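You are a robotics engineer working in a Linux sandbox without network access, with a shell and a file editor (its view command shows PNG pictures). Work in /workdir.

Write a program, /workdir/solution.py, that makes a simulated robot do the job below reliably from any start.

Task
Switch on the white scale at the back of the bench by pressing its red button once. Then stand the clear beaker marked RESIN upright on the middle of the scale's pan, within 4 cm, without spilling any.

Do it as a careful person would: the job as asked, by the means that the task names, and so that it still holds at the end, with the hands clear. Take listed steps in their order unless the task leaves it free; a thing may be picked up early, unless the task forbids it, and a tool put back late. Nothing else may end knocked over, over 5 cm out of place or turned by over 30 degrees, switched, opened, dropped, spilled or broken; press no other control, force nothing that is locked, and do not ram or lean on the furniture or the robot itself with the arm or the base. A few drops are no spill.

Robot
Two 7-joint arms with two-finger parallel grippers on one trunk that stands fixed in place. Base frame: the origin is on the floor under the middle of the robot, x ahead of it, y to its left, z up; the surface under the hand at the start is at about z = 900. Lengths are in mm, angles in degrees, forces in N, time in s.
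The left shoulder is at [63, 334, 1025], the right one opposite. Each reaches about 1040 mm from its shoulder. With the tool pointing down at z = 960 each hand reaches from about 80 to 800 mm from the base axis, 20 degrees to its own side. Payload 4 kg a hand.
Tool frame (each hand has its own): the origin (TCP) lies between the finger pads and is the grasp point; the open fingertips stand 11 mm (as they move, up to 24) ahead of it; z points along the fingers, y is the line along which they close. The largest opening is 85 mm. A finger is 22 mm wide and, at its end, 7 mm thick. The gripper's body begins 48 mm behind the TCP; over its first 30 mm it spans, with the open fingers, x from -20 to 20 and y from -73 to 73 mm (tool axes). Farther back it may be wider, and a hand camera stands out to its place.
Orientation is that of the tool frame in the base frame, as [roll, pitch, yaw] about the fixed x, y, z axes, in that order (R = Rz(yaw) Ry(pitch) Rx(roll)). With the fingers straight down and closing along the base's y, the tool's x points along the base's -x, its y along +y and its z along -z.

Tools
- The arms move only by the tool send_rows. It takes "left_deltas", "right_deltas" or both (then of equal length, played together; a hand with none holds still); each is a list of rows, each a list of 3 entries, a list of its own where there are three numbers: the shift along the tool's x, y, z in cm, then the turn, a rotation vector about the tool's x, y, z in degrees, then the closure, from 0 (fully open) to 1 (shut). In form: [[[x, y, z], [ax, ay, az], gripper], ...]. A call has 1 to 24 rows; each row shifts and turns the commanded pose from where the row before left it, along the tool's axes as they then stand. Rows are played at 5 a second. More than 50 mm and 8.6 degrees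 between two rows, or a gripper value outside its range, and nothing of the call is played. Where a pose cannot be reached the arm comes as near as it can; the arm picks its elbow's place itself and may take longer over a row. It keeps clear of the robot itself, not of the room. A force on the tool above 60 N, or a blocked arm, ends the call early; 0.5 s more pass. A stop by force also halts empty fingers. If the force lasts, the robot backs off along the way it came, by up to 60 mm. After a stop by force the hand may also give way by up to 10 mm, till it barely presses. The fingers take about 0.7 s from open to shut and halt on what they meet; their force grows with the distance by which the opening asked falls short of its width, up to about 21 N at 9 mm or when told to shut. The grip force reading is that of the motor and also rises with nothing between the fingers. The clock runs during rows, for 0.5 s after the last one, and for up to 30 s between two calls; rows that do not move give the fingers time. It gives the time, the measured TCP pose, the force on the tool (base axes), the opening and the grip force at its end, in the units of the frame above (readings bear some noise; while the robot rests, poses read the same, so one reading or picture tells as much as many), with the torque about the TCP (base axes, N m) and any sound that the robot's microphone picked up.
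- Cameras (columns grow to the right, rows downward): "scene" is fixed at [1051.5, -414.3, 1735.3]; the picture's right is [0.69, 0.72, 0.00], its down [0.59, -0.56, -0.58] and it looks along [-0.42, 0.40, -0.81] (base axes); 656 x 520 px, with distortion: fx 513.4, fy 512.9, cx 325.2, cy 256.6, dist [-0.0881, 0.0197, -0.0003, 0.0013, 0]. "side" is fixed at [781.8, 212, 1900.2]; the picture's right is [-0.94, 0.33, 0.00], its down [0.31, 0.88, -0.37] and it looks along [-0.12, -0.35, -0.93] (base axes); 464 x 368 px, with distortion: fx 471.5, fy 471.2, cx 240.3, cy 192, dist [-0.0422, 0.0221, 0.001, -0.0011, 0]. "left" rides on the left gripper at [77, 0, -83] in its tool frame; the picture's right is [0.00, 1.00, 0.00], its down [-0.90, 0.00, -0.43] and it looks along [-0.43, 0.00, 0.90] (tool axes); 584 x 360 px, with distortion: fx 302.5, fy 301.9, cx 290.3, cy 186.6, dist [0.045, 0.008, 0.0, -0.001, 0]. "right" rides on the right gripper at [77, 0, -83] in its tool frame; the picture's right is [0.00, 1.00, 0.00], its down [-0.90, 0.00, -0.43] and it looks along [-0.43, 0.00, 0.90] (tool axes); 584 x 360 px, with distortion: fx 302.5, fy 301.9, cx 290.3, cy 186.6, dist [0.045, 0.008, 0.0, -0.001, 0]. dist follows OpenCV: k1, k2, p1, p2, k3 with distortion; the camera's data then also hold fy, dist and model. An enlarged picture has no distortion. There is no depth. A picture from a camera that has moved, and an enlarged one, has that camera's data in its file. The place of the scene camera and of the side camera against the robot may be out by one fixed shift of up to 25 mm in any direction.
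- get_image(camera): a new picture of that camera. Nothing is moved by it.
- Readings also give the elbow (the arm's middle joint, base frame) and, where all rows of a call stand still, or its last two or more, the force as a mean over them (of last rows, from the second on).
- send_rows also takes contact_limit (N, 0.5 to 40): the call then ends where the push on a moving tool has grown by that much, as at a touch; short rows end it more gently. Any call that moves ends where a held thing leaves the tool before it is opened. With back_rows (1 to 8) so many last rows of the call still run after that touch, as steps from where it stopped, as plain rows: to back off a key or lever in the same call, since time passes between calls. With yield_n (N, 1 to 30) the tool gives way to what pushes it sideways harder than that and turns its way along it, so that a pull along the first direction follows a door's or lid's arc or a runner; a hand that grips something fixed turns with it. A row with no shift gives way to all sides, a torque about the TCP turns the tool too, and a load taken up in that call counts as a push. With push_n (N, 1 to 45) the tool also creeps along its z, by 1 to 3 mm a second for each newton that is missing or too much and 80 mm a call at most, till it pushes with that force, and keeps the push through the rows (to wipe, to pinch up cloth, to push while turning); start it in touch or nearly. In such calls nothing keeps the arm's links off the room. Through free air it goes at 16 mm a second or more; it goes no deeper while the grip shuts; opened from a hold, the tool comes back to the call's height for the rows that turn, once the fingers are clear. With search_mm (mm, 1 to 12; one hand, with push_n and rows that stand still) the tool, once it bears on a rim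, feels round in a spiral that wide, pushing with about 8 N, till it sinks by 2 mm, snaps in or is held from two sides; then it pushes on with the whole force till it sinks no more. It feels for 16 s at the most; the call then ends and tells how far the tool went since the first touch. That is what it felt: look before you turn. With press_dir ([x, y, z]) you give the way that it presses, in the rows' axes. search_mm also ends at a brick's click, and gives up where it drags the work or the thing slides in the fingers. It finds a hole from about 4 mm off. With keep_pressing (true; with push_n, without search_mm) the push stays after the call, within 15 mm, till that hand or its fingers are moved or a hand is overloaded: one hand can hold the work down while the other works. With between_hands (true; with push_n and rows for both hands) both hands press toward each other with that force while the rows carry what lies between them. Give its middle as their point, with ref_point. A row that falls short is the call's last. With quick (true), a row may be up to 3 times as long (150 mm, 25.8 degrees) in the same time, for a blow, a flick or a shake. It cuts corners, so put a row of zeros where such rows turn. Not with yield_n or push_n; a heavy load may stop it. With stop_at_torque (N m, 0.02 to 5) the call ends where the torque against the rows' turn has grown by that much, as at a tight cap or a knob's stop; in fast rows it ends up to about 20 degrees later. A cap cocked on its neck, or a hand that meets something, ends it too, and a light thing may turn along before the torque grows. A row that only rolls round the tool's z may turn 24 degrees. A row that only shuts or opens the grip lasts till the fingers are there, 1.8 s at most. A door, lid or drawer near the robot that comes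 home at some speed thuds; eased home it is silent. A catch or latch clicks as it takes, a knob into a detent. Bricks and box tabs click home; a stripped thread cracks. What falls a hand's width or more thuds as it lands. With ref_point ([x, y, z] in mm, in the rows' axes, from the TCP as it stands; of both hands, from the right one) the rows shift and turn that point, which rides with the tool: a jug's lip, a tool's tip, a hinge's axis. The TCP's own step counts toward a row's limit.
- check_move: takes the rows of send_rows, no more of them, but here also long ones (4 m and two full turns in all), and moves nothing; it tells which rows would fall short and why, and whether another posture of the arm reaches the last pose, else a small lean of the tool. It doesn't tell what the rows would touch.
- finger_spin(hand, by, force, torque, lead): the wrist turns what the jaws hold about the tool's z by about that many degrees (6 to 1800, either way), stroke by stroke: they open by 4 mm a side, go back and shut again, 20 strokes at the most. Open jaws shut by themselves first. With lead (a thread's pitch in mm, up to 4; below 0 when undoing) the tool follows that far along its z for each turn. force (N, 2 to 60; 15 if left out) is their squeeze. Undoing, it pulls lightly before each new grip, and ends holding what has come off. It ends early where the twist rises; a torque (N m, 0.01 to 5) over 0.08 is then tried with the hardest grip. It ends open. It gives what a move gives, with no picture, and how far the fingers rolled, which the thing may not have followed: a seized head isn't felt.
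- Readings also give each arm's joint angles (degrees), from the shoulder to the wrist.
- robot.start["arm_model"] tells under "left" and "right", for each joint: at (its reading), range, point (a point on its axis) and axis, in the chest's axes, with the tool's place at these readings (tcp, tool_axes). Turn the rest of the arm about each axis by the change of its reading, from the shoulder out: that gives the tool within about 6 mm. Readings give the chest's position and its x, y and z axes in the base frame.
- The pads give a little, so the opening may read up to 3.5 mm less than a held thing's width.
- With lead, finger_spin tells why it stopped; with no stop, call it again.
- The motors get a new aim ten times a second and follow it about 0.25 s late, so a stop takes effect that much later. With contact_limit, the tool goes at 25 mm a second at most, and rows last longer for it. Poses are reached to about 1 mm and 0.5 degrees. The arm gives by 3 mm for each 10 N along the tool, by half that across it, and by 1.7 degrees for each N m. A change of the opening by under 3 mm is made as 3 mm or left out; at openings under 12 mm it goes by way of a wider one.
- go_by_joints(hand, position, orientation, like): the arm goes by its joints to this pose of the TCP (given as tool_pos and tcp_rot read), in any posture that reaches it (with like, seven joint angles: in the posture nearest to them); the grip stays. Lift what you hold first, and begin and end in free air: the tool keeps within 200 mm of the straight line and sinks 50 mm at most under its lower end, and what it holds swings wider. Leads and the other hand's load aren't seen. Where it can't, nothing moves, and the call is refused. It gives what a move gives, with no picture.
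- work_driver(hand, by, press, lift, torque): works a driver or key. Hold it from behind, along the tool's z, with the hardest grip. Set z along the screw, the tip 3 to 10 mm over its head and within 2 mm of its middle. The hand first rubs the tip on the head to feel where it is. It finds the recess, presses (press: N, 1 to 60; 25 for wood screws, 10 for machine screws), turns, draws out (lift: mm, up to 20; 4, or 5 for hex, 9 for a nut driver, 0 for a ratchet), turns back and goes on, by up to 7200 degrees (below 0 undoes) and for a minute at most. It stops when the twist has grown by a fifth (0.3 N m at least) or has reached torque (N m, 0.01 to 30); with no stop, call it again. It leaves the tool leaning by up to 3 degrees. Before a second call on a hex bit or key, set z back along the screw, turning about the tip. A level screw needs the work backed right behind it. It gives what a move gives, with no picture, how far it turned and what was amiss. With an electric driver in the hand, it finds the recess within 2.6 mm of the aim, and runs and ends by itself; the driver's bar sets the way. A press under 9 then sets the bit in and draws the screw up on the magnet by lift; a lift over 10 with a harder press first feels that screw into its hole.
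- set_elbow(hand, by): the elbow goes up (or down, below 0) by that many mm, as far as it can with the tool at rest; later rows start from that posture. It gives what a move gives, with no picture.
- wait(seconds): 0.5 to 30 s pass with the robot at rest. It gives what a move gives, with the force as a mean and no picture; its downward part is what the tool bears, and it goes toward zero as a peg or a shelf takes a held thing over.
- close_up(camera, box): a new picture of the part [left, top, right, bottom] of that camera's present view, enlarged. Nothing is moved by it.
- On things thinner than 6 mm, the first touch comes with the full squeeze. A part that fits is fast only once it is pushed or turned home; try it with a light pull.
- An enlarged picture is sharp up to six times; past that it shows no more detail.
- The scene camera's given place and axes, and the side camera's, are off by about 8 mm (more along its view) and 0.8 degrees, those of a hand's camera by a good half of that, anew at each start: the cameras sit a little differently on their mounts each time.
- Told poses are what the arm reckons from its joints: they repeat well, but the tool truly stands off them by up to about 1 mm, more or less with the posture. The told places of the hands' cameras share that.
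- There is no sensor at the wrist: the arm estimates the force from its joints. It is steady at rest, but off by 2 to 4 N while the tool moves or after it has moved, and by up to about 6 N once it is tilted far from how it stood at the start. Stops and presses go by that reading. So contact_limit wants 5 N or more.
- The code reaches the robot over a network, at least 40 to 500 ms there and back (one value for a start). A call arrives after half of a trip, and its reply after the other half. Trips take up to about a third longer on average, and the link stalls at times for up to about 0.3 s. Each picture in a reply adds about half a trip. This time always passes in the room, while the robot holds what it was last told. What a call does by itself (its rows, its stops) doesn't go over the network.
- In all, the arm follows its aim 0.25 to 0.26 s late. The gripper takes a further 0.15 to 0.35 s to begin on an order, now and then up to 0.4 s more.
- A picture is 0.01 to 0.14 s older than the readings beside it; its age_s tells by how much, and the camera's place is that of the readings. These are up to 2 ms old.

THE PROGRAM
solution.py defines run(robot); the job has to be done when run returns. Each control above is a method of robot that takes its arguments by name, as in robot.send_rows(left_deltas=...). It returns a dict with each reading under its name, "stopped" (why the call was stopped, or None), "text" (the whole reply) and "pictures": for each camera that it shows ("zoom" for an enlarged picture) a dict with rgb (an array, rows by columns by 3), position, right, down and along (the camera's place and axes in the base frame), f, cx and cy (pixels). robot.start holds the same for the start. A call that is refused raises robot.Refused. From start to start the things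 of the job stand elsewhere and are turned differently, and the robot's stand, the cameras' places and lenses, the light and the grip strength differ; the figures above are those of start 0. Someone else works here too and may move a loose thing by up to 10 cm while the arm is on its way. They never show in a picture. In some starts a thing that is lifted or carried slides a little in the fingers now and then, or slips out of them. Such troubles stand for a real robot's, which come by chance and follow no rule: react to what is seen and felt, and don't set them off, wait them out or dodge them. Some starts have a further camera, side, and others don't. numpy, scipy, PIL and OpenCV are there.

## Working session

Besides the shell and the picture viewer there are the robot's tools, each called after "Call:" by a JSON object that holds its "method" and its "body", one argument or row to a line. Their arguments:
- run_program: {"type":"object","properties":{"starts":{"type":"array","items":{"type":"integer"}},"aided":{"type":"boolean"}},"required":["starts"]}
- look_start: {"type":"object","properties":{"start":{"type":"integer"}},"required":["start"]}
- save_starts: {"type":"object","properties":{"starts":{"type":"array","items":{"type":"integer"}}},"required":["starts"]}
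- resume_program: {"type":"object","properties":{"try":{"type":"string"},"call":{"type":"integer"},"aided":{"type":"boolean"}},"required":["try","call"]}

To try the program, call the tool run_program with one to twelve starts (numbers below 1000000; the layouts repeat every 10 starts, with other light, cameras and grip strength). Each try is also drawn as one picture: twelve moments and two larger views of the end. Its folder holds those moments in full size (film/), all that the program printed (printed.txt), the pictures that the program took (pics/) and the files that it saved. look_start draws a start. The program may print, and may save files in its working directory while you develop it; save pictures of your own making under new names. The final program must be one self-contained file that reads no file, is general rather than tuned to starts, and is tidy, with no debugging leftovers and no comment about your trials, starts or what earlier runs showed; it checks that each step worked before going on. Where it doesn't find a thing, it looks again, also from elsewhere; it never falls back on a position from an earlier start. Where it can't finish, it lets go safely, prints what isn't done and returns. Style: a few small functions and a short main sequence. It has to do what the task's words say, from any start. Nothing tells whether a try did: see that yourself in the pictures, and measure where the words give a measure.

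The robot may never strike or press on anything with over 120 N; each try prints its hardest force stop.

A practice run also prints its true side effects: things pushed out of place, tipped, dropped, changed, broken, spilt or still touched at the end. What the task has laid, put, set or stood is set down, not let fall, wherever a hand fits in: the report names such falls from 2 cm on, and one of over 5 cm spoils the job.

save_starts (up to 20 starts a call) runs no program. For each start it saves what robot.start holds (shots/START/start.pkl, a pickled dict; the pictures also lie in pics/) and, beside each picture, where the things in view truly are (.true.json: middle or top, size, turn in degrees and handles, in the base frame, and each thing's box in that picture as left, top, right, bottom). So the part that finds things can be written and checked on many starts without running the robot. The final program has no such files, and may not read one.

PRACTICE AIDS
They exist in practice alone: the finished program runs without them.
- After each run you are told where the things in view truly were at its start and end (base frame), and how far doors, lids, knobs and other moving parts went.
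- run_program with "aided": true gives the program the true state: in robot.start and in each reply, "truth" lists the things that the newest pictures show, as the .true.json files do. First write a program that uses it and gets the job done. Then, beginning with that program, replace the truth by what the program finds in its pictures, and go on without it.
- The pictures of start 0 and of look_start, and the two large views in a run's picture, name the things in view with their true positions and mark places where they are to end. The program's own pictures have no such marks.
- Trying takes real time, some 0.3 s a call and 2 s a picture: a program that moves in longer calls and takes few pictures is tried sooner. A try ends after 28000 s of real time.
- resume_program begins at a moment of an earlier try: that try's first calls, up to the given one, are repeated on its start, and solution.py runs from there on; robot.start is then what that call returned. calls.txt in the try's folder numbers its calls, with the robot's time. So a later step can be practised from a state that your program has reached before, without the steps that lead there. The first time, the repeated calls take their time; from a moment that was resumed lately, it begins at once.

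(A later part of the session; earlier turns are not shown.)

```bash
cd /workdir; python3 -c "
import pickle,json
for s in range(20):
    d=pickle.load(open(f'shots/{s}/start.pkl','rb'))
    t=json.load(open(f'shots/{s}/pics/000_scene.true.json'))
    print(s,list(d['pictures']),d['left_tool_pos'],d['right_tool_pos'],d['pictures']['scene']['position'],d['pictures']['scene']['rgb'].shape, d['chest position'])
    print('   ',json.dumps(t)[:1500])
"
```

```text
0 ['scene', 'right', 'left', 'side'] [354.6, 125.6, 1158.4] [345.4, -148.7, 1219.1] [1051.5 -414.3 1735.3] (520, 656, 3) [-0.0, -0.0, 1024.9]
    {"time_s": 0.0, "things": [{"name": "parts scale power button", "centre": [832.0, -120.0, 942.0], "handles": [[827.0, -120.0, 942.0]], "moves": "slides", "axis": [1.0, 0.0, 0.0], "now": -0.0, "shut_open": [0.0, 4.0], "box": [349, 345, 357, 354]}, {"name": "resin cup", "centre": [668.0, 64.0, 950.0], "size": [80.0, 78.0, 100.0], "yaw": 17.0, "tilt": 0, "foot_top_z": [900.0, 1000.0], "box": [338, 197, 382, 260]}, {"name": "parts scale pan", "top": [955.0, -40.0, 973.0], "size": [190.0, 190.0], "yaw": -90.0}, {"name": "yellow valve spring retainer", "centre": [580.0, 320.0, 955.0], "moves": "slides", "axis": [0.0, 0.0, -1.0], "now": -0.0, "shut_open": [0.0, 16.0], "box": [402, 136, 419, 151]}, {"name": "valve spring", "centre": [580.0, 320.0, 917.0], "size": [36.0, 36.0, 35.0], "yaw": 90.0, "tilt": 0, "foot_top_z": [900.0, 935.0], "box": [399, 145, 415, 166]}, {"name": "brake disc", "centre": [580.0, -223.0, 902.0], "size": [160.0, 160.0, 5.0], "yaw": -90.0, "tilt": 0, "foot_top_z": [900.0, 905.0], "box": [171, 269, 258, 344]}, {"name": "blue valve spring retainer", "centre": [655.0, 320.0, 955.0], "moves": "slides", "axis": [0.0, 0.0, -1.0], "now": -0.0, "shut_open": [0.0,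 16.0], "box": [429, 154, 446, 168]}, {"name": "finished parts bin", "centre": [650.0, -53.0, 937.0], "size": [105.0, 170.0, 75.0], "yaw": -90.0, "tilt": 0, "foot_top_z": [900.0, 975.0], "box": [257, 221, 362, 319]}, {"name": "valve spring", "centre": [655.0, 320.0, 917.0], "size": [36.0, 36.0, 35.0], "yaw": 9
1 ['scene', 'right', 'left', 'side'] [401.6, 223.9, 1158.1] [356.0, -119.3, 1157.9] [1219.4  -26.8 1772.7] (520, 656, 3) [0.0, 0.0, 1024.8]
    {"time_s": 0.0, "things": [{"name": "parts scale power button", "centre": [833.0, -70.0, 942.0], "handles": [[827.0, -70.0, 942.0]], "moves": "slides", "axis": [1.0, 0.0, 0.0], "now": -0.0, "shut_open": [0.0, 4.0], "box": [285, 345, 294, 349]}, {"name": "resin cup", "centre": [452.0, 184.0, 950.0], "size": [80.0, 78.0, 100.0], "yaw": -37.0, "tilt": 0, "foot_top_z": [900.0, 1000.0], "box": [368, 169, 403, 219]}, {"name": "parts scale pan", "top": [955.0, 10.0, 973.0], "size": [190.0, 190.0], "yaw": -90.0}, {"name": "yellow valve spring retainer", "centre": [580.0, 370.0, 955.0], "moves": "slides", "axis": [0.0, 0.0, -1.0], "now": -0.0, "shut_open": [0.0, 16.0], "box": [464, 221, 480, 235]}, {"name": "finished parts bin", "centre": [573.0, -100.0, 937.0], "size": [105.0, 170.0, 75.0], "yaw": -90.0, "tilt": 0, "foot_top_z": [900.0, 975.0], "box": [245, 217, 296, 288]}, {"name": "brake disc", "centre": [503.0, -270.0, 902.0], "size": [160.0, 160.0, 5.0], "yaw": -90.0, "tilt": 0, "foot_top_z": [900.0, 905.0], "box": [169, 214, 234, 266]}, {"name": "valve spring", "centre": [580.0, 370.0, 917.0], "size": [36.0, 36.0, 35.0], "yaw": 90.0, "tilt": 0, "foot_top_z": [900.0, 935.0], "box": [459, 229, 476, 248]}, {"name": "blue valve spring retainer", "centre": [655.0, 370.0, 955.0], "moves": "slides", "axis": [0.0, 0.0, -1.0], "now": -0.0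, "shut_open": [0.0, 16.0], "box": [474, 246, 490, 260]}, {"name": "valve spring", "centre": [655.0, 370.0, 917.0], "size": [36.0, 36.0, 35.0], "yaw": 9
2 ['scene', 'right', 'left', 'side'] [358.2, 114.3, 1157.6] [352.3, -131.7, 1158.2] [1055.2 -524.  1619. ] (520, 656, 3) [0.3, 0.1, 1024.8]
    {"time_s": 0.0, "things": [{"name": "parts scale power button", "centre": [783.0, -120.0, 942.0], "handles": [[777.0, -120.0, 942.0]], "moves": "slides", "axis": [1.0, 0.0, 0.0], "now": -0.0, "shut_open": [0.0, 4.0], "box": [347, 366, 356, 375]}, {"name": "resin cup", "centre": [324.0, 300.0, 950.0], "size": [80.0, 78.0, 100.0], "yaw": 127.0, "tilt": 0, "foot_top_z": [900.0, 1000.0], "box": [295, 140, 328, 190]}, {"name": "parts scale pan", "top": [905.0, -40.0, 973.0], "size": [190.0, 190.0], "yaw": -90.0}, {"name": "finished parts bin", "centre": [561.0, -150.0, 937.0], "size": [105.0, 170.0, 75.0], "yaw": -90.0, "tilt": 0, "foot_top_z": [900.0, 975.0], "box": [191, 274, 299, 373]}, {"name": "yellow valve spring retainer", "centre": [530.0, 320.0, 955.0], "moves": "slides", "axis": [0.0, 0.0, -1.0], "now": -0.0, "shut_open": [0.0, 16.0], "box": [376, 185, 391, 199]}, {"name": "brake disc", "centre": [491.0, -320.0, 902.0], "size": [160.0, 160.0, 5.0], "yaw": -90.0, "tilt": 0, "foot_top_z": [900.0, 905.0], "box": [97, 329, 193, 408]}, {"name": "valve spring", "centre": [530.0, 320.0, 917.0], "size": [36.0, 36.0, 35.0], "yaw": 90.0, "tilt": 0, "foot_top_z": [900.0, 935.0], "box": [374, 192, 390, 214]}, {"name": "blue valve spring retainer", "centre": [605.0, 320.0, 955.0], "moves": "slides", "axis": [0.0, 0.0, -1.0], "now": -0.0, "shut_open": [0.0, 16.0], "box": [403, 198, 419, 211]}, {"name": "valve spring", "centre": [605.0, 320.0, 917.0], "size": [36.0, 36.0, 35.0], "yaw":
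3 ['scene', 'right', 'left', 'side'] [366.3, 84.5, 1158.0] [337.5, -165.4, 1194.1] [ 651.3 -538.6 1780.9] (520, 656, 3) [0.2, 0.1, 1024.7]
    {"time_s": 0.0, "things": [{"name": "parts scale power button", "centre": [832.0, -170.0, 942.0], "handles": [[827.0, -170.0, 942.0]], "moves": "slides", "axis": [1.0, 0.0, 0.0], "now": -0.0, "shut_open": [0.0, 4.0], "box": [424, 344, 431, 354]}, {"name": "resin cup", "centre": [675.0, 7.0, 950.0], "size": [80.0, 78.0, 100.0], "yaw": 105.0, "tilt": 0, "foot_top_z": [900.0, 1000.0], "box": [309, 224, 355, 288]}, {"name": "parts scale pan", "top": [955.0, -90.0, 973.0], "size": [190.0, 190.0], "yaw": -90.0}, {"name": "yellow valve spring retainer", "centre": [580.0, 270.0, 955.0], "moves": "slides", "axis": [0.0, 0.0, -1.0], "now": -0.0, "shut_open": [0.0, 16.0], "box": [275, 145, 293, 160]}, {"name": "finished parts bin", "centre": [575.0, -200.0, 937.0], "size": [105.0, 170.0, 75.0], "yaw": -90.0, "tilt": 0, "foot_top_z": [900.0, 975.0], "box": [216, 329, 324, 407]}, {"name": "valve spring", "centre": [580.0, 270.0, 917.0], "size": [36.0, 36.0, 35.0], "yaw": 90.0, "tilt": 0, "foot_top_z": [900.0, 935.0], "box": [276, 155, 293, 177]}, {"name": "brake disc", "centre": [505.0, -370.0, 902.0], "size": [160.0, 160.0, 5.0], "yaw": -90.0, "tilt": 0, "foot_top_z": [900.0, 905.0], "box": [170, 428, 276, 530]}, {"name": "blue valve spring retainer", "centre": [655.0, 270.0, 955.0], "moves": "slides", "axis": [0.0, 0.0, -1.0], "now": -0.0, "shut_open": [0.0, 16.0], "box": [311, 145, 329, 160]}, {"name": "valve spring", "centre": [655.0, 270.0, 917.0], "size": [36.0, 36.0, 35.0], "yaw": 
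4 ['scene', 'right', 'left', 'side'] [348.6, 140.3, 1187.7] [338.7, -163.7, 1217.5] [1053.  -390.4 1740. ] (520, 656, 3) [0.2, 0.1, 1024.9]
    {"time_s": 0.0, "things": [{"name": "parts scale power button", "centre": [832.0, -70.0, 942.0], "handles": [[827.0, -70.0, 942.0]], "moves": "slides", "axis": [1.0, 0.0, 0.0], "now": -0.0, "shut_open": [0.0, 4.0], "box": [368, 363, 376, 373]}, {"name": "resin cup", "centre": [655.0, 264.0, 950.0], "size": [80.0, 78.0, 100.0], "yaw": -140.0, "tilt": 0, "foot_top_z": [900.0, 1000.0], "box": [401, 180, 443, 238]}, {"name": "parts scale pan", "top": [955.0, 10.0, 973.0], "size": [190.0, 190.0], "yaw": -90.0}, {"name": "brake disc", "centre": [580.0, -145.0, 902.0], "size": [160.0, 160.0, 5.0], "yaw": -90.0, "tilt": 0, "foot_top_z": [900.0, 905.0], "box": [206, 279, 290, 352]}, {"name": "yellow valve spring retainer", "centre": [580.0, 370.0, 955.0], "moves": "slides", "axis": [0.0, 0.0, -1.0], "now": -0.0, "shut_open": [0.0, 16.0], "box": [417, 161, 433, 176]}, {"name": "finished parts bin", "centre": [650.0, 25.0, 937.0], "size": [105.0, 170.0, 75.0], "yaw": -90.0, "tilt": 0, "foot_top_z": [900.0, 975.0], "box": [289, 235, 391, 329]}, {"name": "valve spring", "centre": [580.0, 370.0, 917.0], "size": [36.0, 36.0, 35.0], "yaw": 90.0, "tilt": 0, "foot_top_z": [900.0, 935.0], "box": [414, 170, 430, 191]}, {"name": "blue valve spring retainer", "centre": [655.0, 370.0, 955.0], "moves": "slides", "axis": [0.0, 0.0, -1.0], "now": -0.0, "shut_open": [0.0, 16.0], "box": [443, 179, 459, 193]}]}
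5 ['scene', 'right', 'left', 'side'] [354.9, 124.8, 1158.2] [340.9, -159.6, 1193.8] [1112.1  339.3 1696.8] (520, 656, 3) [0.1, -0.3, 1024.8]
    {"time_s": 0.0, "things": [{"name": "parts scale power button", "centre": [733.0, -120.0, 942.0], "handles": [[727.0, -120.0, 942.0]], "moves": "slides", "axis": [1.0, 0.0, 0.0], "now": -0.0, "shut_open": [0.0, 4.0], "box": [198, 331, 207, 339]}, {"name": "resin cup", "centre": [460.0, 173.0, 950.0], "size": [80.0, 78.0, 100.0], "yaw": -91.0, "tilt": 0, "foot_top_z": [900.0, 1000.0], "box": [438, 258, 497, 338]}, {"name": "parts scale pan", "top": [855.0, -40.0, 973.0], "size": [190.0, 190.0], "yaw": -90.0}, {"name": "yellow valve spring retainer", "centre": [480.0, 320.0, 955.0], "moves": "slides", "axis": [0.0, 0.0, -1.0], "now": -0.0, "shut_open": [0.0, 16.0], "box": [540, 337, 567, 360]}, {"name": "finished parts bin", "centre": [487.0, -150.0, 937.0], "size": [105.0, 170.0, 75.0], "yaw": -90.0, "tilt": 0, "foot_top_z": [900.0, 975.0], "box": [226, 193, 336, 294]}, {"name": "valve spring", "centre": [480.0, 320.0, 917.0], "size": [36.0, 36.0, 35.0], "yaw": 90.0, "tilt": 0, "foot_top_z": [900.0, 935.0], "box": [531, 348, 560, 381]}, {"name": "brake disc", "centre": [417.0, -320.0, 902.0], "size": [160.0, 160.0, 5.0], "yaw": -90.0, "tilt": 0, "foot_top_z": [900.0, 905.0], "box": [193, 171, 277, 224]}, {"name": "blue valve spring retainer", "centre": [555.0, 320.0, 955.0], "moves": "slides", "axis": [0.0, 0.0, -1.0], "now": -0.0, "shut_open": [0.0, 16.0], "box": [520, 374, 548, 398]}, {"name": "valve spring", "centre": [555.0, 320.0, 917.0], "size": [36.0, 36.0, 35.0], "yaw"
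6 ['scene', 'right', 'left', 'side'] [342.1, 155.3, 1180.4] [332.3, -175.1, 1201.8] [1133.1 -133.6 1805.2] (520, 656, 3) [0.1, 0.1, 1024.7]
    {"time_s": 0.0, "things": [{"name": "parts scale power button", "centre": [733.0, -170.0, 942.0], "handles": [[727.0, -170.0, 942.0]], "moves": "slides", "axis": [1.0, 0.0, 0.0], "now": -0.0, "shut_open": [0.0, 4.0]}, {"name": "resin cup", "centre": [416.0, 366.0, 950.0], "size": [80.0, 78.0, 100.0], "yaw": -1.0, "tilt": 0, "foot_top_z": [900.0, 1000.0], "box": [417, 158, 453, 205]}, {"name": "parts scale pan", "top": [855.0, -90.0, 973.0], "size": [190.0, 190.0], "yaw": -90.0}, {"name": "yellow valve spring retainer", "centre": [480.0, 270.0, 955.0], "moves": "slides", "axis": [0.0, 0.0, -1.0], "now": -0.0, "shut_open": [0.0, 16.0], "box": [401, 200, 416, 213]}, {"name": "valve spring", "centre": [480.0, 270.0, 917.0], "size": [36.0, 36.0, 35.0], "yaw": 90.0, "tilt": 0, "foot_top_z": [900.0, 935.0], "box": [398, 208, 413, 225]}, {"name": "blue valve spring retainer", "centre": [555.0, 270.0, 955.0], "moves": "slides", "axis": [0.0, 0.0, -1.0], "now": -0.0, "shut_open": [0.0, 16.0], "box": [412, 222, 427, 236]}, {"name": "brake disc", "centre": [480.0, -261.0, 902.0], "size": [160.0, 160.0, 5.0], "yaw": -90.0, "tilt": 0, "foot_top_z": [900.0, 905.0], "box": [166, 238, 232, 294]}, {"name": "valve spring", "centre": [555.0, 270.0, 917.0], "size": [36.0, 36.0, 35.0], "yaw": 90.0, "tilt": 0, "foot_top_z": [900.0, 935.0], "box": [409, 230, 424, 248]}, {"name": "finished parts bin", "centre": [550.0, -91.0, 937.0], "size": [105.0, 170.0, 75.0], "yaw": -90.0, "tilt": 0, "foot_top_z"
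7 ['scene', 'right', 'left', 'side'] [337.6, 167.9, 1231.0] [334.1, -172.5, 1219.4] [ 691.4  633.9 1821.3] (520, 656, 3) [-0.1, -0.0, 1024.8]
    {"time_s": 0.0, "things": [{"name": "parts scale power button", "centre": [782.0, -120.0, 942.0], "handles": [[777.0, -120.0, 942.0]], "moves": "slides", "axis": [1.0, 0.0, 0.0], "now": -0.0, "shut_open": [0.0, 4.0], "box": [189, 274, 194, 281]}, {"name": "resin cup", "centre": [377.0, 239.0, 950.0], "size": [80.0, 78.0, 100.0], "yaw": 121.0, "tilt": 0, "foot_top_z": [900.0, 1000.0], "box": [402, 332, 448, 391]}, {"name": "parts scale pan", "top": [905.0, -40.0, 973.0], "size": [190.0, 190.0], "yaw": -90.0}, {"name": "yellow valve spring retainer", "centre": [530.0, 320.0, 955.0], "moves": "slides", "axis": [0.0, 0.0, -1.0], "now": -0.0, "shut_open": [0.0, 16.0], "box": [354, 413, 374, 432]}, {"name": "brake disc", "centre": [530.0, -208.0, 902.0], "size": [160.0, 160.0, 5.0], "yaw": -90.0, "tilt": 0, "foot_top_z": [900.0, 905.0], "box": [258, 216, 322, 260]}, {"name": "valve spring", "centre": [530.0, 320.0, 917.0], "size": [36.0, 36.0, 35.0], "yaw": 90.0, "tilt": 0, "foot_top_z": [900.0, 935.0], "box": [352, 427, 372, 444]}, {"name": "blue valve spring retainer", "centre": [605.0, 320.0, 955.0], "moves": "slides", "axis": [0.0, 0.0, -1.0], "now": -0.0, "shut_open": [0.0, 16.0], "box": [313, 425, 334, 445]}, {"name": "finished parts bin", "centre": [600.0, -38.0, 937.0], "size": [105.0, 170.0, 75.0], "yaw": -90.0, "tilt": 0, "foot_top_z": [900.0, 975.0], "box": [234, 254, 321, 324]}, {"name": "valve spring", "centre": [605.0, 320.0, 917.0], "size": [36.0, 36.0, 35.0], "yaw":
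8 ['scene', 'right', 'left', 'side'] [360.2, 109.2, 1157.9] [407.2, -212.8, 1157.6] [1347.9 -160.8 2043.1] (520, 656, 3) [0.1, -0.0, 1024.7]
    {"time_s": 0.0, "things": [{"name": "parts scale power button", "centre": [782.0, -120.0, 942.0], "handles": [[777.0, -120.0, 942.0]], "moves": "slides", "axis": [1.0, 0.0, 0.0], "now": -0.0, "shut_open": [0.0, 4.0]}, {"name": "resin cup", "centre": [592.0, 218.0, 950.0], "size": [80.0, 78.0, 100.0], "yaw": 161.0, "tilt": 0, "foot_top_z": [900.0, 1000.0], "box": [411, 196, 453, 253]}, {"name": "parts scale pan", "top": [905.0, -40.0, 973.0], "size": [190.0, 190.0], "yaw": -90.0}, {"name": "brake disc", "centre": [530.0, -287.0, 902.0], "size": [160.0, 160.0, 5.0], "yaw": -90.0, "tilt": 0, "foot_top_z": [900.0, 905.0], "box": [152, 225, 227, 288]}, {"name": "finished parts bin", "centre": [600.0, -117.0, 937.0], "size": [105.0, 170.0, 75.0], "yaw": -90.0, "tilt": 0, "foot_top_z": [900.0, 975.0], "box": [242, 223, 306, 309]}, {"name": "yellow valve spring retainer", "centre": [530.0, 320.0, 955.0], "moves": "slides", "axis": [0.0, 0.0, -1.0], "now": -0.0, "shut_open": [0.0, 16.0], "box": [459, 187, 476, 202]}, {"name": "valve spring", "centre": [530.0, 320.0, 917.0], "size": [36.0, 36.0, 35.0], "yaw": 90.0, "tilt": 0, "foot_top_z": [900.0, 935.0], "box": [456, 196, 473, 217]}, {"name": "blue valve spring retainer", "centre": [605.0, 320.0, 955.0], "moves": "slides", "axis": [0.0, 0.0, -1.0], "now": -0.0, "shut_open": [0.0, 16.0], "box": [470, 214, 488, 229]}, {"name": "centre nut", "centre": [740.0, -340.0, 1004.0], "size": [52.0, 52.0, 24.0], "yaw": 90.0, "tilt": 0, "foot_top_
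9 ['scene', 'right', 'left', 'side'] [335.9, 169.9, 1189.2] [347.1, -145.5, 1158.3] [1168.7 -565.6 2092.3] (520, 656, 3) [0.0, -0.0, 1024.9]
    {"time_s": 0.0, "things": [{"name": "parts scale power button", "centre": [832.0, -120.0, 942.0], "handles": [[827.0, -120.0, 942.0]], "moves": "slides", "axis": [1.0, 0.0, 0.0], "now": -0.0, "shut_open": [0.0, 4.0], "box": [362, 378, 369, 386]}, {"name": "resin cup", "centre": [337.0, 250.0, 950.0], "size": [80.0, 78.0, 100.0], "yaw": -23.0, "tilt": 0, "foot_top_z": [900.0, 1000.0], "box": [311, 153, 341, 198]}, {"name": "parts scale pan", "top": [955.0, -40.0, 973.0], "size": [190.0, 190.0], "yaw": -90.0}, {"name": "brake disc", "centre": [580.0, -143.0, 902.0], "size": [160.0, 160.0, 5.0], "yaw": -90.0, "tilt": 0, "foot_top_z": [900.0, 905.0], "box": [245, 297, 313, 356]}, {"name": "yellow valve spring retainer", "centre": [580.0, 320.0, 955.0], "moves": "slides", "axis": [0.0, 0.0, -1.0], "now": -0.0, "shut_open": [0.0, 16.0], "box": [404, 202, 417, 214]}, {"name": "valve spring", "centre": [580.0, 320.0, 917.0], "size": [36.0, 36.0, 35.0], "yaw": 90.0, "tilt": 0, "foot_top_z": [900.0, 935.0], "box": [401, 210, 415, 227]}, {"name": "blue valve spring retainer", "centre": [655.0, 320.0, 955.0], "moves": "slides", "axis": [0.0, 0.0, -1.0], "now": -0.0, "shut_open": [0.0, 16.0], "box": [426, 217, 440, 229]}, {"name": "finished parts bin", "centre": [650.0, 27.0, 937.0], "size": [105.0, 170.0, 75.0], "yaw": -90.0, "tilt": 0, "foot_top_z": [900.0, 975.0], "box": [311, 259, 395, 336]}, {"name": "valve spring", "centre": [655.0, 320.0, 917.0], "size": [36.0, 36.0, 35.0], "yaw": 
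< truncated lines 21-24 >
...": [247, 216, 298, 286]}, {"name": "brake disc", "centre": [503.0, -270.0, 902.0], "size": [160.0, 160.0, 5.0], "yaw": -90.0, "tilt": 0, "foot_top_z": [900.0, 905.0], "box": [172, 215, 237, 264]}, {"name": "yellow valve spring retainer", "centre": [580.0, 370.0, 955.0], "moves": "slides", "axis": [0.0, 0.0, -1.0], "now": -0.0, "shut_open": [0.0, 16.0], "box": [461, 217, 476, 230]}, {"name": "valve spring", "centre": [580.0, 370.0, 917.0], "size": [36.0, 36.0, 35.0], "yaw": 90.0, "tilt": 0, "foot_top_z": [900.0, 935.0], "box": [456, 224, 472, 244]}]}
12 ['scene', 'right', 'left', 'side'] [353.1, 130.4, 1191.1] [352.0, -132.3, 1158.4] [1115.6  -57.  1866.3] (520, 656, 3) [0.0, 0.0, 1024.8]
    {"time_s": 0.0, "things": [{"name": "parts scale power button", "centre": [783.0, -120.0, 942.0], "handles": [[777.0, -120.0, 942.0]], "moves": "slides", "axis": [1.0, 0.0, 0.0], "now": -0.0, "shut_open": [0.0, 4.0]}, {"name": "resin cup", "centre": [324.0, 300.0, 950.0], "size": [80.0, 78.0, 100.0], "yaw": 127.0, "tilt": 0, "foot_top_z": [900.0, 1000.0], "box": [385, 151, 416, 193]}, {"name": "parts scale pan", "top": [905.0, -40.0, 973.0], "size": [190.0, 190.0], "yaw": -90.0}, {"name": "finished parts bin", "centre": [561.0, -150.0, 937.0], "size": [105.0, 170.0, 75.0], "yaw": -90.0, "tilt": 0, "foot_top_z": [900.0, 975.0], "box": [226, 235, 276, 304]}, {"name": "brake disc", "centre": [491.0, -320.0, 902.0], "size": [160.0, 160.0, 5.0], "yaw": -90.0, "tilt": 0, "foot_top_z": [900.0, 905.0], "box": [158, 233, 217, 284]}, {"name": "yellow valve spring retainer", "centre": [530.0, 320.0, 955.0], "moves": "slides", "axis": [0.0, 0.0, -1.0], "now": -0.0, "shut_open": [0.0, 16.0], "box": [420, 221, 433, 233]}, {"name": "valve spring", "centre": [530.0, 320.0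, 917.0], "size": [36.0, 36.0, 35.0], "yaw": 90.0, "tilt": 0, "foot_top_z": [900.0, 935.0], "box": [416, 229, 431, 244]}, {"name": "blue valve spring retainer", "centre": [605.0, 320.0, 955.0], "moves": "slides", "axis": [0.0, 0.0, -1.0], "now": -0.0, "shut_open": [0.0, 16.0], "box": [428, 244, 442, 257]}, {"name": "valve spring", "centre": [605.0, 320.0, 917.0], "size": [36.0, 36.0, 35.0], "yaw": 90.0, "tilt": 0, "foot_top_
13 ['scene', 'right', 'left', 'side'] [369.3, 70.1, 1158.1] [326.7, -186.6, 1232.4] [1164.5 -442.3 1674. ] (520, 656, 3) [0.0, 0.1, 1024.8]
    {"time_s": 0.0, "things": [{"name": "parts scale power button", "centre": [832.0, -170.0, 942.0], "handles": [[827.0, -170.0, 942.0]], "moves": "slides", "axis": [1.0, 0.0, 0.0], "now": -0.0, "shut_open": [0.0, 4.0], "box": [350, 331, 358, 338]}, {"name": "resin cup", "centre": [675.0, 7.0, 950.0], "size": [80.0, 78.0, 100.0], "yaw": 105.0, "tilt": 0, "foot_top_z": [900.0, 1000.0], "box": [361, 199, 404, 262]}, {"name": "parts scale pan", "top": [955.0, -90.0, 973.0], "size": [190.0, 190.0], "yaw": -90.0}, {"name": "yellow valve spring retainer", "centre": [580.0, 270.0, 955.0], "moves": "slides", "axis": [0.0, 0.0, -1.0], "now": -0.0, "shut_open": [0.0, 16.0], "box": [438, 150, 454, 165]}, {"name": "valve spring", "centre": [580.0, 270.0, 917.0], "size": [36.0, 36.0, 35.0], "yaw": 90.0, "tilt": 0, "foot_top_z": [900.0, 935.0], "box": [434, 158, 451, 180]}, {"name": "finished parts bin", "centre": [575.0, -200.0, 937.0], "size": [105.0, 170.0, 75.0], "yaw": -90.0, "tilt": 0, "foot_top_z": [900.0, 975.0], "box": [219, 210, 310, 303]}, {"name": "blue valve spring retainer", "centre": [655.0, 270.0, 955.0], "moves": "slides", "axis": [0.0, 0.0, -1.0], "now": -0.0, "shut_open": [0.0, 16.0], "box": [462, 168, 478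, 183]}, {"name": "brake disc", "centre": [505.0, -370.0, 902.0], "size": [160.0, 160.0, 5.0], "yaw": -90.0, "tilt": 0, "foot_top_z": [900.0, 905.0], "box": [128, 244, 212, 310]}, {"name": "valve spring", "centre": [655.0, 270.0, 917.0], "size": [36.0, 36.0, 35.0], "yaw": 
14 ['scene', 'right', 'left', 'side'] [418.5, 190.7, 1158.4] [350.7, -137.7, 1158.2] [1065.6 -464.8 1623.8] (520, 656, 3) [-0.0, 0.0, 1024.8]
    {"time_s": 0.0, "things": [{"name": "parts scale power button", "centre": [833.0, -70.0, 942.0], "handles": [[827.0, -70.0, 942.0]], "moves": "slides", "axis": [1.0, 0.0, 0.0], "now": -0.0, "shut_open": [0.0, 4.0], "box": [378, 359, 386, 369]}, {"name": "resin cup", "centre": [655.0, 264.0, 950.0], "size": [80.0, 78.0, 100.0], "yaw": -140.0, "tilt": 0, "foot_top_z": [900.0, 1000.0], "box": [391, 171, 435, 234]}, {"name": "parts scale pan", "top": [955.0, 10.0, 973.0], "size": [190.0, 190.0], "yaw": -90.0}, {"name": "yellow valve spring retainer", "centre": [580.0, 370.0, 955.0], "moves": "slides", "axis": [0.0, 0.0, -1.0], "now": -0.0, "shut_open": [0.0, 16.0], "box": [402, 158, 419, 172]}, {"name": "brake disc", "centre": [580.0, -145.0, 902.0], "size": [160.0, 160.0, 5.0], "yaw": -90.0, "tilt": 0, "foot_top_z": [900.0, 905.0], "box": [185, 287, 281, 364]}, {"name": "valve spring", "centre": [580.0, 370.0, 917.0], "size": [36.0, 36.0, 35.0], "yaw": 90.0, "tilt": 0, "foot_top_z": [900.0, 935.0], "box": [399, 166, 416, 186]}, {"name": "blue valve spring retainer", "centre": [655.0, 370.0, 955.0], "moves": "slides", "axis": [0.0, 0.0, -1.0], "now": -0.0, "shut_open": [0.0, 16.0], "box": [432, 171, 449, 186]}, {"name": "finished parts bin", "centre": [650.0, 25.0, 937.0], "size": [105.0, 170.0, 75.0], "yaw": -90.0, "tilt": 0, "foot_top_z": [900.0, 975.0], "box":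 [274, 230, 390, 330]}, {"name": "valve spring", "centre": [655.0, 370.0, 917.0], "size": [36.0, 36.0, 35.0], "yaw": 90
15 ['scene', 'right', 'left', 'side'] [340.3, 160.7, 1189.0] [350.5, -135.7, 1158.0] [ 908.5  442.  1791.6] (520, 656, 3) [-0.1, -0.1, 1024.8]
    {"time_s": 0.0, "things": [{"name": "parts scale power button", "centre": [733.0, -120.0, 942.0], "handles": [[727.0, -120.0, 942.0]], "moves": "slides", "axis": [1.0, 0.0, 0.0], "now": -0.0, "shut_open": [0.0, 4.0], "box": [213, 311, 221, 319]}, {"name": "resin cup", "centre": [460.0, 173.0, 950.0], "size": [80.0, 78.0, 100.0], "yaw": -91.0, "tilt": 0, "foot_top_z": [900.0, 1000.0], "box": [426, 305, 481, 376]}, {"name": "parts scale pan", "top": [855.0, -40.0, 973.0], "size": [190.0, 190.0], "yaw": -90.0}, {"name": "finished parts bin", "centre": [487.0, -150.0, 937.0], "size": [105.0, 170.0, 75.0], "yaw": -90.0, "tilt": 0, "foot_top_z": [900.0, 975.0], "box": [264, 199, 369, 290]}, {"name": "yellow valve spring retainer", "centre": [480.0, 320.0, 955.0], "moves": "slides", "axis": [0.0, 0.0, -1.0], "now": -0.0, "shut_open": [0.0, 16.0], "box": [500, 402, 525, 425]}, {"name": "brake disc", "centre": [417.0, -320.0, 902.0], "size": [160.0, 160.0, 5.0], "yaw": -90.0, "tilt": 0, "foot_top_z": [900.0, 905.0], "box": [259, 162, 332, 215]}, {"name": "valve spring", "centre": [480.0, 320.0, 917.0], "size": [36.0, 36.0, 35.0], "yaw": 90.0, "tilt": 0, "foot_top_z": [900.0, 935.0], "box": [492, 413, 517, 438]}, {"name": "blue valve spring retainer", "centre": [555.0, 320.0, 955.0], "moves": "slides", "axis": [0.0, 0.0, -1.0], "now": -0.0, "shut_open": [0.0, 16.0], "box": [466, 432, 491, 456]}, {"name": "valve spring", "centre": [555.0, 320.0, 917.0], "size": [36.0, 36.0, 35.0], "yaw"
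16 ['scene', 'right', 'left', 'side'] [349.0, 141.4, 1157.9] [352.9, -129.6, 1158.1] [1088.   267.  1864.3] (520, 656, 3) [-0.2, 0.0, 1024.8]
    {"time_s": 0.0, "things": [{"name": "parts scale power button", "centre": [733.0, -170.0, 942.0], "handles": [[727.0, -170.0, 942.0]], "moves": "slides", "axis": [1.0, 0.0, 0.0], "now": -0.0, "shut_open": [0.0, 4.0], "box": [168, 306, 178, 313]}, {"name": "resin cup", "centre": [416.0, 366.0, 950.0], "size": [80.0, 78.0, 100.0], "yaw": -1.0, "tilt": 0, "foot_top_z": [900.0, 1000.0], "box": [490, 226, 545, 290]}, {"name": "parts scale pan", "top": [855.0, -90.0, 973.0], "size": [190.0, 190.0], "yaw": -90.0}, {"name": "yellow valve spring retainer", "centre": [480.0, 270.0, 955.0], "moves": "slides", "axis": [0.0, 0.0, -1.0], "now": -0.0, "shut_open": [0.0, 16.0], "box": [445, 261, 466, 278]}, {"name": "valve spring", "centre": [480.0, 270.0, 917.0], "size": [36.0, 36.0, 35.0], "yaw": 90.0, "tilt": 0, "foot_top_z": [900.0, 935.0], "box": [441, 270, 462, 294]}, {"name": "brake disc", "centre": [480.0, -261.0, 902.0], "size": [160.0, 160.0, 5.0], "yaw": -90.0, "tilt": 0, "foot_top_z": [900.0, 905.0], "box": [161, 176, 238, 237]}, {"name": "finished parts bin", "centre": [550.0, -91.0, 937.0], "size": [105.0, 170.0, 75.0], "yaw": -90.0, "tilt": 0, "foot_top_z": [900.0, 975.0], "box": [209, 205, 301, 301]}, {"name": "blue valve spring retainer", "centre": [555.0, 270.0, 955.0], "moves": "slides", "axis": [0.0, 0.0, -1.0], "now": -0.0, "shut_open": [0.0, 16.0], "box": [434, 294, 455, 313]}, {"name": "valve spring", "centre": [555.0, 270.0, 917.0], "size": [36.0, 36.0, 35.0], "yaw": 
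17 ['scene', 'right', 'left', 'side'] [337.1, 166.9, 1226.2] [352.8, -131.8, 1158.9] [ 771.9 -630.8 1671.3] (520, 656, 3) [-0.0, -0.0, 1024.7]
    {"time_s": 0.0, "things": [{"name": "parts scale power button", "centre": [782.0, -120.0, 942.0], "handles": [[777.0, -120.0, 942.0]], "moves": "slides", "axis": [1.0, 0.0, 0.0], "now": -0.0, "shut_open": [0.0, 4.0], "box": [405, 391, 413, 402]}, {"name": "resin cup", "centre": [377.0, 239.0, 950.0], "size": [80.0, 78.0, 100.0], "yaw": 121.0, "tilt": 0, "foot_top_z": [900.0, 1000.0], "box": [204, 177, 248, 240]}, {"name": "parts scale pan", "top": [905.0, -40.0, 973.0], "size": [190.0, 190.0], "yaw": -90.0}, {"name": "brake disc", "centre": [530.0, -208.0, 902.0], "size": [160.0, 160.0, 5.0], "yaw": -90.0, "tilt": 0, "foot_top_z": [900.0, 905.0], "box": [172, 383, 282, 481]}, {"name": "finished parts bin", "centre": [600.0, -38.0, 937.0], "size": [105.0, 170.0, 75.0], "yaw": -90.0, "tilt": 0, "foot_top_z": [900.0, 975.0], "box": [241, 292, 360, 385]}, {"name": "yellow valve spring retainer", "centre": [530.0, 320.0, 955.0], "moves": "slides", "axis": [0.0, 0.0, -1.0], "now": -0.0, "shut_open": [0.0, 16.0], "box": [303, 188, 321, 203]}, {"name": "valve spring", "centre": [530.0, 320.0, 917.0], "size": [36.0, 36.0, 35.0], "yaw": 90.0, "tilt": 0, "foot_top_z": [900.0, 935.0], "box": [304, 197, 321, 220]}, {"name": "blue valve spring retainer", "centre": [605.0, 320.0, 955.0], "moves": "slides", "axis": [0.0, 0.0, -1.0], "now": -0.0, "shut_open": [0.0, 16.0], "box": [339, 192, 357, 207]}, {"name": "valve spring", "centre": [605.0, 320.0, 917.0], "size": [36.0, 36.0, 35.0], "yaw":
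18 ['scene', 'right', 'left', 'side'] [356.3, 119.6, 1179.6] [410.8, -205.9, 1158.1] [1257.2  158.3 1666.3] (520, 656, 3) [-0.1, 0.0, 1024.9]
    {"time_s": 0.0, "things": [{"name": "parts scale power button", "centre": [783.0, -120.0, 942.0], "handles": [[777.0, -120.0, 942.0]], "moves": "slides", "axis": [1.0, 0.0, 0.0], "now": -0.0, "shut_open": [0.0, 4.0], "box": [219, 327, 229, 331]}, {"name": "resin cup", "centre": [592.0, 218.0, 950.0], "size": [80.0, 78.0, 100.0], "yaw": 161.0, "tilt": 0, "foot_top_z": [900.0, 1000.0], "box": [429, 241, 484, 314]}, {"name": "parts scale pan", "top": [905.0, -40.0, 973.0], "size": [190.0, 190.0], "yaw": -90.0}, {"name": "brake disc", "centre": [530.0, -287.0, 902.0], "size": [160.0, 160.0, 5.0], "yaw": -90.0, "tilt": 0, "foot_top_z": [900.0, 905.0], "box": [152, 200, 234, 257]}, {"name": "finished parts bin", "centre": [600.0, -117.0, 937.0], "size": [105.0, 170.0, 75.0], "yaw": -90.0, "tilt": 0, "foot_top_z": [900.0, 975.0], "box": [214, 215, 304, 308]}, {"name": "yellow valve spring retainer", "centre": [530.0, 320.0, 955.0], "moves": "slides", "axis": [0.0, 0.0, -1.0], "now": -0.0, "shut_open": [0.0, 16.0], "box": [512, 253, 528, 271]}, {"name": "valve spring", "centre": [530.0, 320.0, 917.0], "size": [36.0, 36.0, 35.0], "yaw": 90.0, "tilt": 0, "foot_top_z": [900.0, 935.0], "box": [507, 269, 524, 287]}, {"name": "centre nut", "centre": [740.0, -340.0, 1004.0], "size": [52.0, 52.0, 24.0], "yaw": 90.0, "tilt": 0, "foot_top_z": [992.0, 1016.0], "box": [86, 246, 118, 277]}, {"name": "blue valve spring retainer", "centre": [605.0, 320.0, 955.0], "moves": "slides", "axis": [0.0, 0.
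19 ['scene', 'right', 'left', 'side'] [358.0, 115.3, 1207.4] [348.3, -141.7, 1213.9] [ 879.8 -641.3 1675.9] (520, 656, 3) [-0.1, -0.2, 1024.8]
    {"time_s": 0.0, "things": [{"name": "parts scale power button", "centre": [832.0, -120.0, 942.0], "handles": [[827.0, -120.0, 942.0]], "moves": "slides", "axis": [1.0, 0.0, 0.0], "now": -0.0, "shut_open": [0.0, 4.0], "box": [407, 408, 415, 420]}, {"name": "resin cup", "centre": [337.0, 250.0, 950.0], "size": [80.0, 78.0, 100.0], "yaw": -23.0, "tilt": 0, "foot_top_z": [900.0, 1000.0], "box": [199, 172, 239, 231]}, {"name": "parts scale pan", "top": [955.0, -40.0, 973.0], "size": [190.0, 190.0], "yaw": -90.0}, {"name": "brake disc", "centre": [580.0, -143.0, 902.0], "size": [160.0, 160.0, 5.0], "yaw": -90.0, "tilt": 0, "foot_top_z": [900.0, 905.0], "box": [198, 355, 300, 440]}, {"name": "yellow valve spring retainer", "centre": [580.0, 320.0, 955.0], "moves": "slides", "axis": [0.0, 0.0, -1.0], "now": -0.0, "shut_open": [0.0, 16.0], "box": [332, 198, 350, 213]}, {"name": "finished parts bin", "centre": [650.0, 27.0, 937.0], "size": [105.0, 170.0, 75.0], "yaw": -90.0, "tilt": 0, "foot_top_z": [900.0, 975.0], "box": [269, 274, 384, 365]}, {"name": "valve spring", "centre": [580.0, 320.0, 917.0], "size": [36.0, 36.0, 35.0], "yaw": 90.0, "tilt": 0, "foot_top_z": [900.0, 935.0], "box": [332, 206, 349, 230]}, {"name": "blue valve spring retainer", "centre": [655.0, 320.0, 955.0], "moves": "slides", "axis": [0.0, 0.0, -1.0], "now": -0.0, "shut_open": [0.0, 16.0], "box": [367, 205, 385, 221]}]}
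```

```bash
cd /workdir; mkdir -p dev view; cat > dev/mont.py <<'E'
import sys,cv2,numpy as np
def mont(files,out,cols=3,scale=1.0):
    ims=[cv2.imread(f) if isinstance(f,str) else f for f in files]
    ims=[cv2.resize(i,None,fx=scale,fy=scale,interpolation=cv2.INTER_AREA if scale<1 else cv2.INTER_CUBIC) for i in ims]
    h=max(i.shape[0] for i in ims);w=max(i.shape[1] for i in ims)
    rows=(len(ims)+cols-1)//cols
    M=np.zeros((rows*h,cols*w,3),np.uint8)
    for k,i in enumerate(ims):
        M[k//cols*h:k//cols*h+i.shape[0],k%cols*w:k%cols*w+i.shape[1]]=i
    cv2.imwrite(out,M)
if __name__=='__main__':
    mont(sys.argv[4:],sys.argv[1],int(sys.argv[2]),float(sys.argv[3]))
E
python3 dev/mont.py view/a.png 3 1 shots/{1,2,3,4,5,6}/pics/000_scene.png; python3 dev/mont.py view/b.png 3 1 shots/{7,8,9,10,11,12}/pics/000_scene.png
python3 -c "
import json
for s in range(10):
    t=json.load(open(f'shots/{s}/pics/000_scene.true.json'))
    print(s,[(x['name'][-6:],x.get('centre',x.get('top')),x.get('yaw')) for x in t['things'] if x['name'] in ('resin cup','parts scale pan','parts scale power button','finished parts bin')])
"
```

```text
0 [('button', [832.0, -120.0, 942.0], None), ('in cup', [668.0, 64.0, 950.0], 17.0), ('le pan', [955.0, -40.0, 973.0], -90.0), ('ts bin', [650.0, -53.0, 937.0], -90.0)]
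1 [('button', [833.0, -70.0, 942.0], None), ('in cup', [452.0, 184.0, 950.0], -37.0), ('le pan', [955.0, 10.0, 973.0], -90.0), ('ts bin', [573.0, -100.0, 937.0], -90.0)]
2 [('button', [783.0, -120.0, 942.0], None), ('in cup', [324.0, 300.0, 950.0], 127.0), ('le pan', [905.0, -40.0, 973.0], -90.0), ('ts bin', [561.0, -150.0, 937.0], -90.0)]
3 [('button', [832.0, -170.0, 942.0], None), ('in cup', [675.0, 7.0, 950.0], 105.0), ('le pan', [955.0, -90.0, 973.0], -90.0), ('ts bin', [575.0, -200.0, 937.0], -90.0)]
4 [('button', [832.0, -70.0, 942.0], None), ('in cup', [655.0, 264.0, 950.0], -140.0), ('le pan', [955.0, 10.0, 973.0], -90.0), ('ts bin', [650.0, 25.0, 937.0], -90.0)]
5 [('button', [733.0, -120.0, 942.0], None), ('in cup', [460.0, 173.0, 950.0], -91.0), ('le pan', [855.0, -40.0, 973.0], -90.0), ('ts bin', [487.0, -150.0, 937.0], -90.0)]
6 [('button', [733.0, -170.0, 942.0], None), ('in cup', [416.0, 366.0, 950.0], -1.0), ('le pan', [855.0, -90.0, 973.0], -90.0), ('ts bin', [550.0, -91.0, 937.0], -90.0)]
7 [('button', [782.0, -120.0, 942.0], None), ('in cup', [377.0, 239.0, 950.0], 121.0), ('le pan', [905.0, -40.0, 973.0], -90.0), ('ts bin', [600.0, -38.0, 937.0], -90.0)]
8 [('button', [782.0, -120.0, 942.0], None), ('in cup', [592.0, 218.0, 950.0], 161.0), ('le pan', [905.0, -40.0, 973.0], -90.0), ('ts bin', [600.0, -117.0, 937.0], -90.0)]
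9 [('button', [832.0, -120.0, 942.0], None), ('in cup', [337.0, 250.0, 950.0], -23.0), ('le pan', [955.0, -40.0, 973.0], -90.0), ('ts bin', [650.0, 27.0, 937.0], -90.0)]
```

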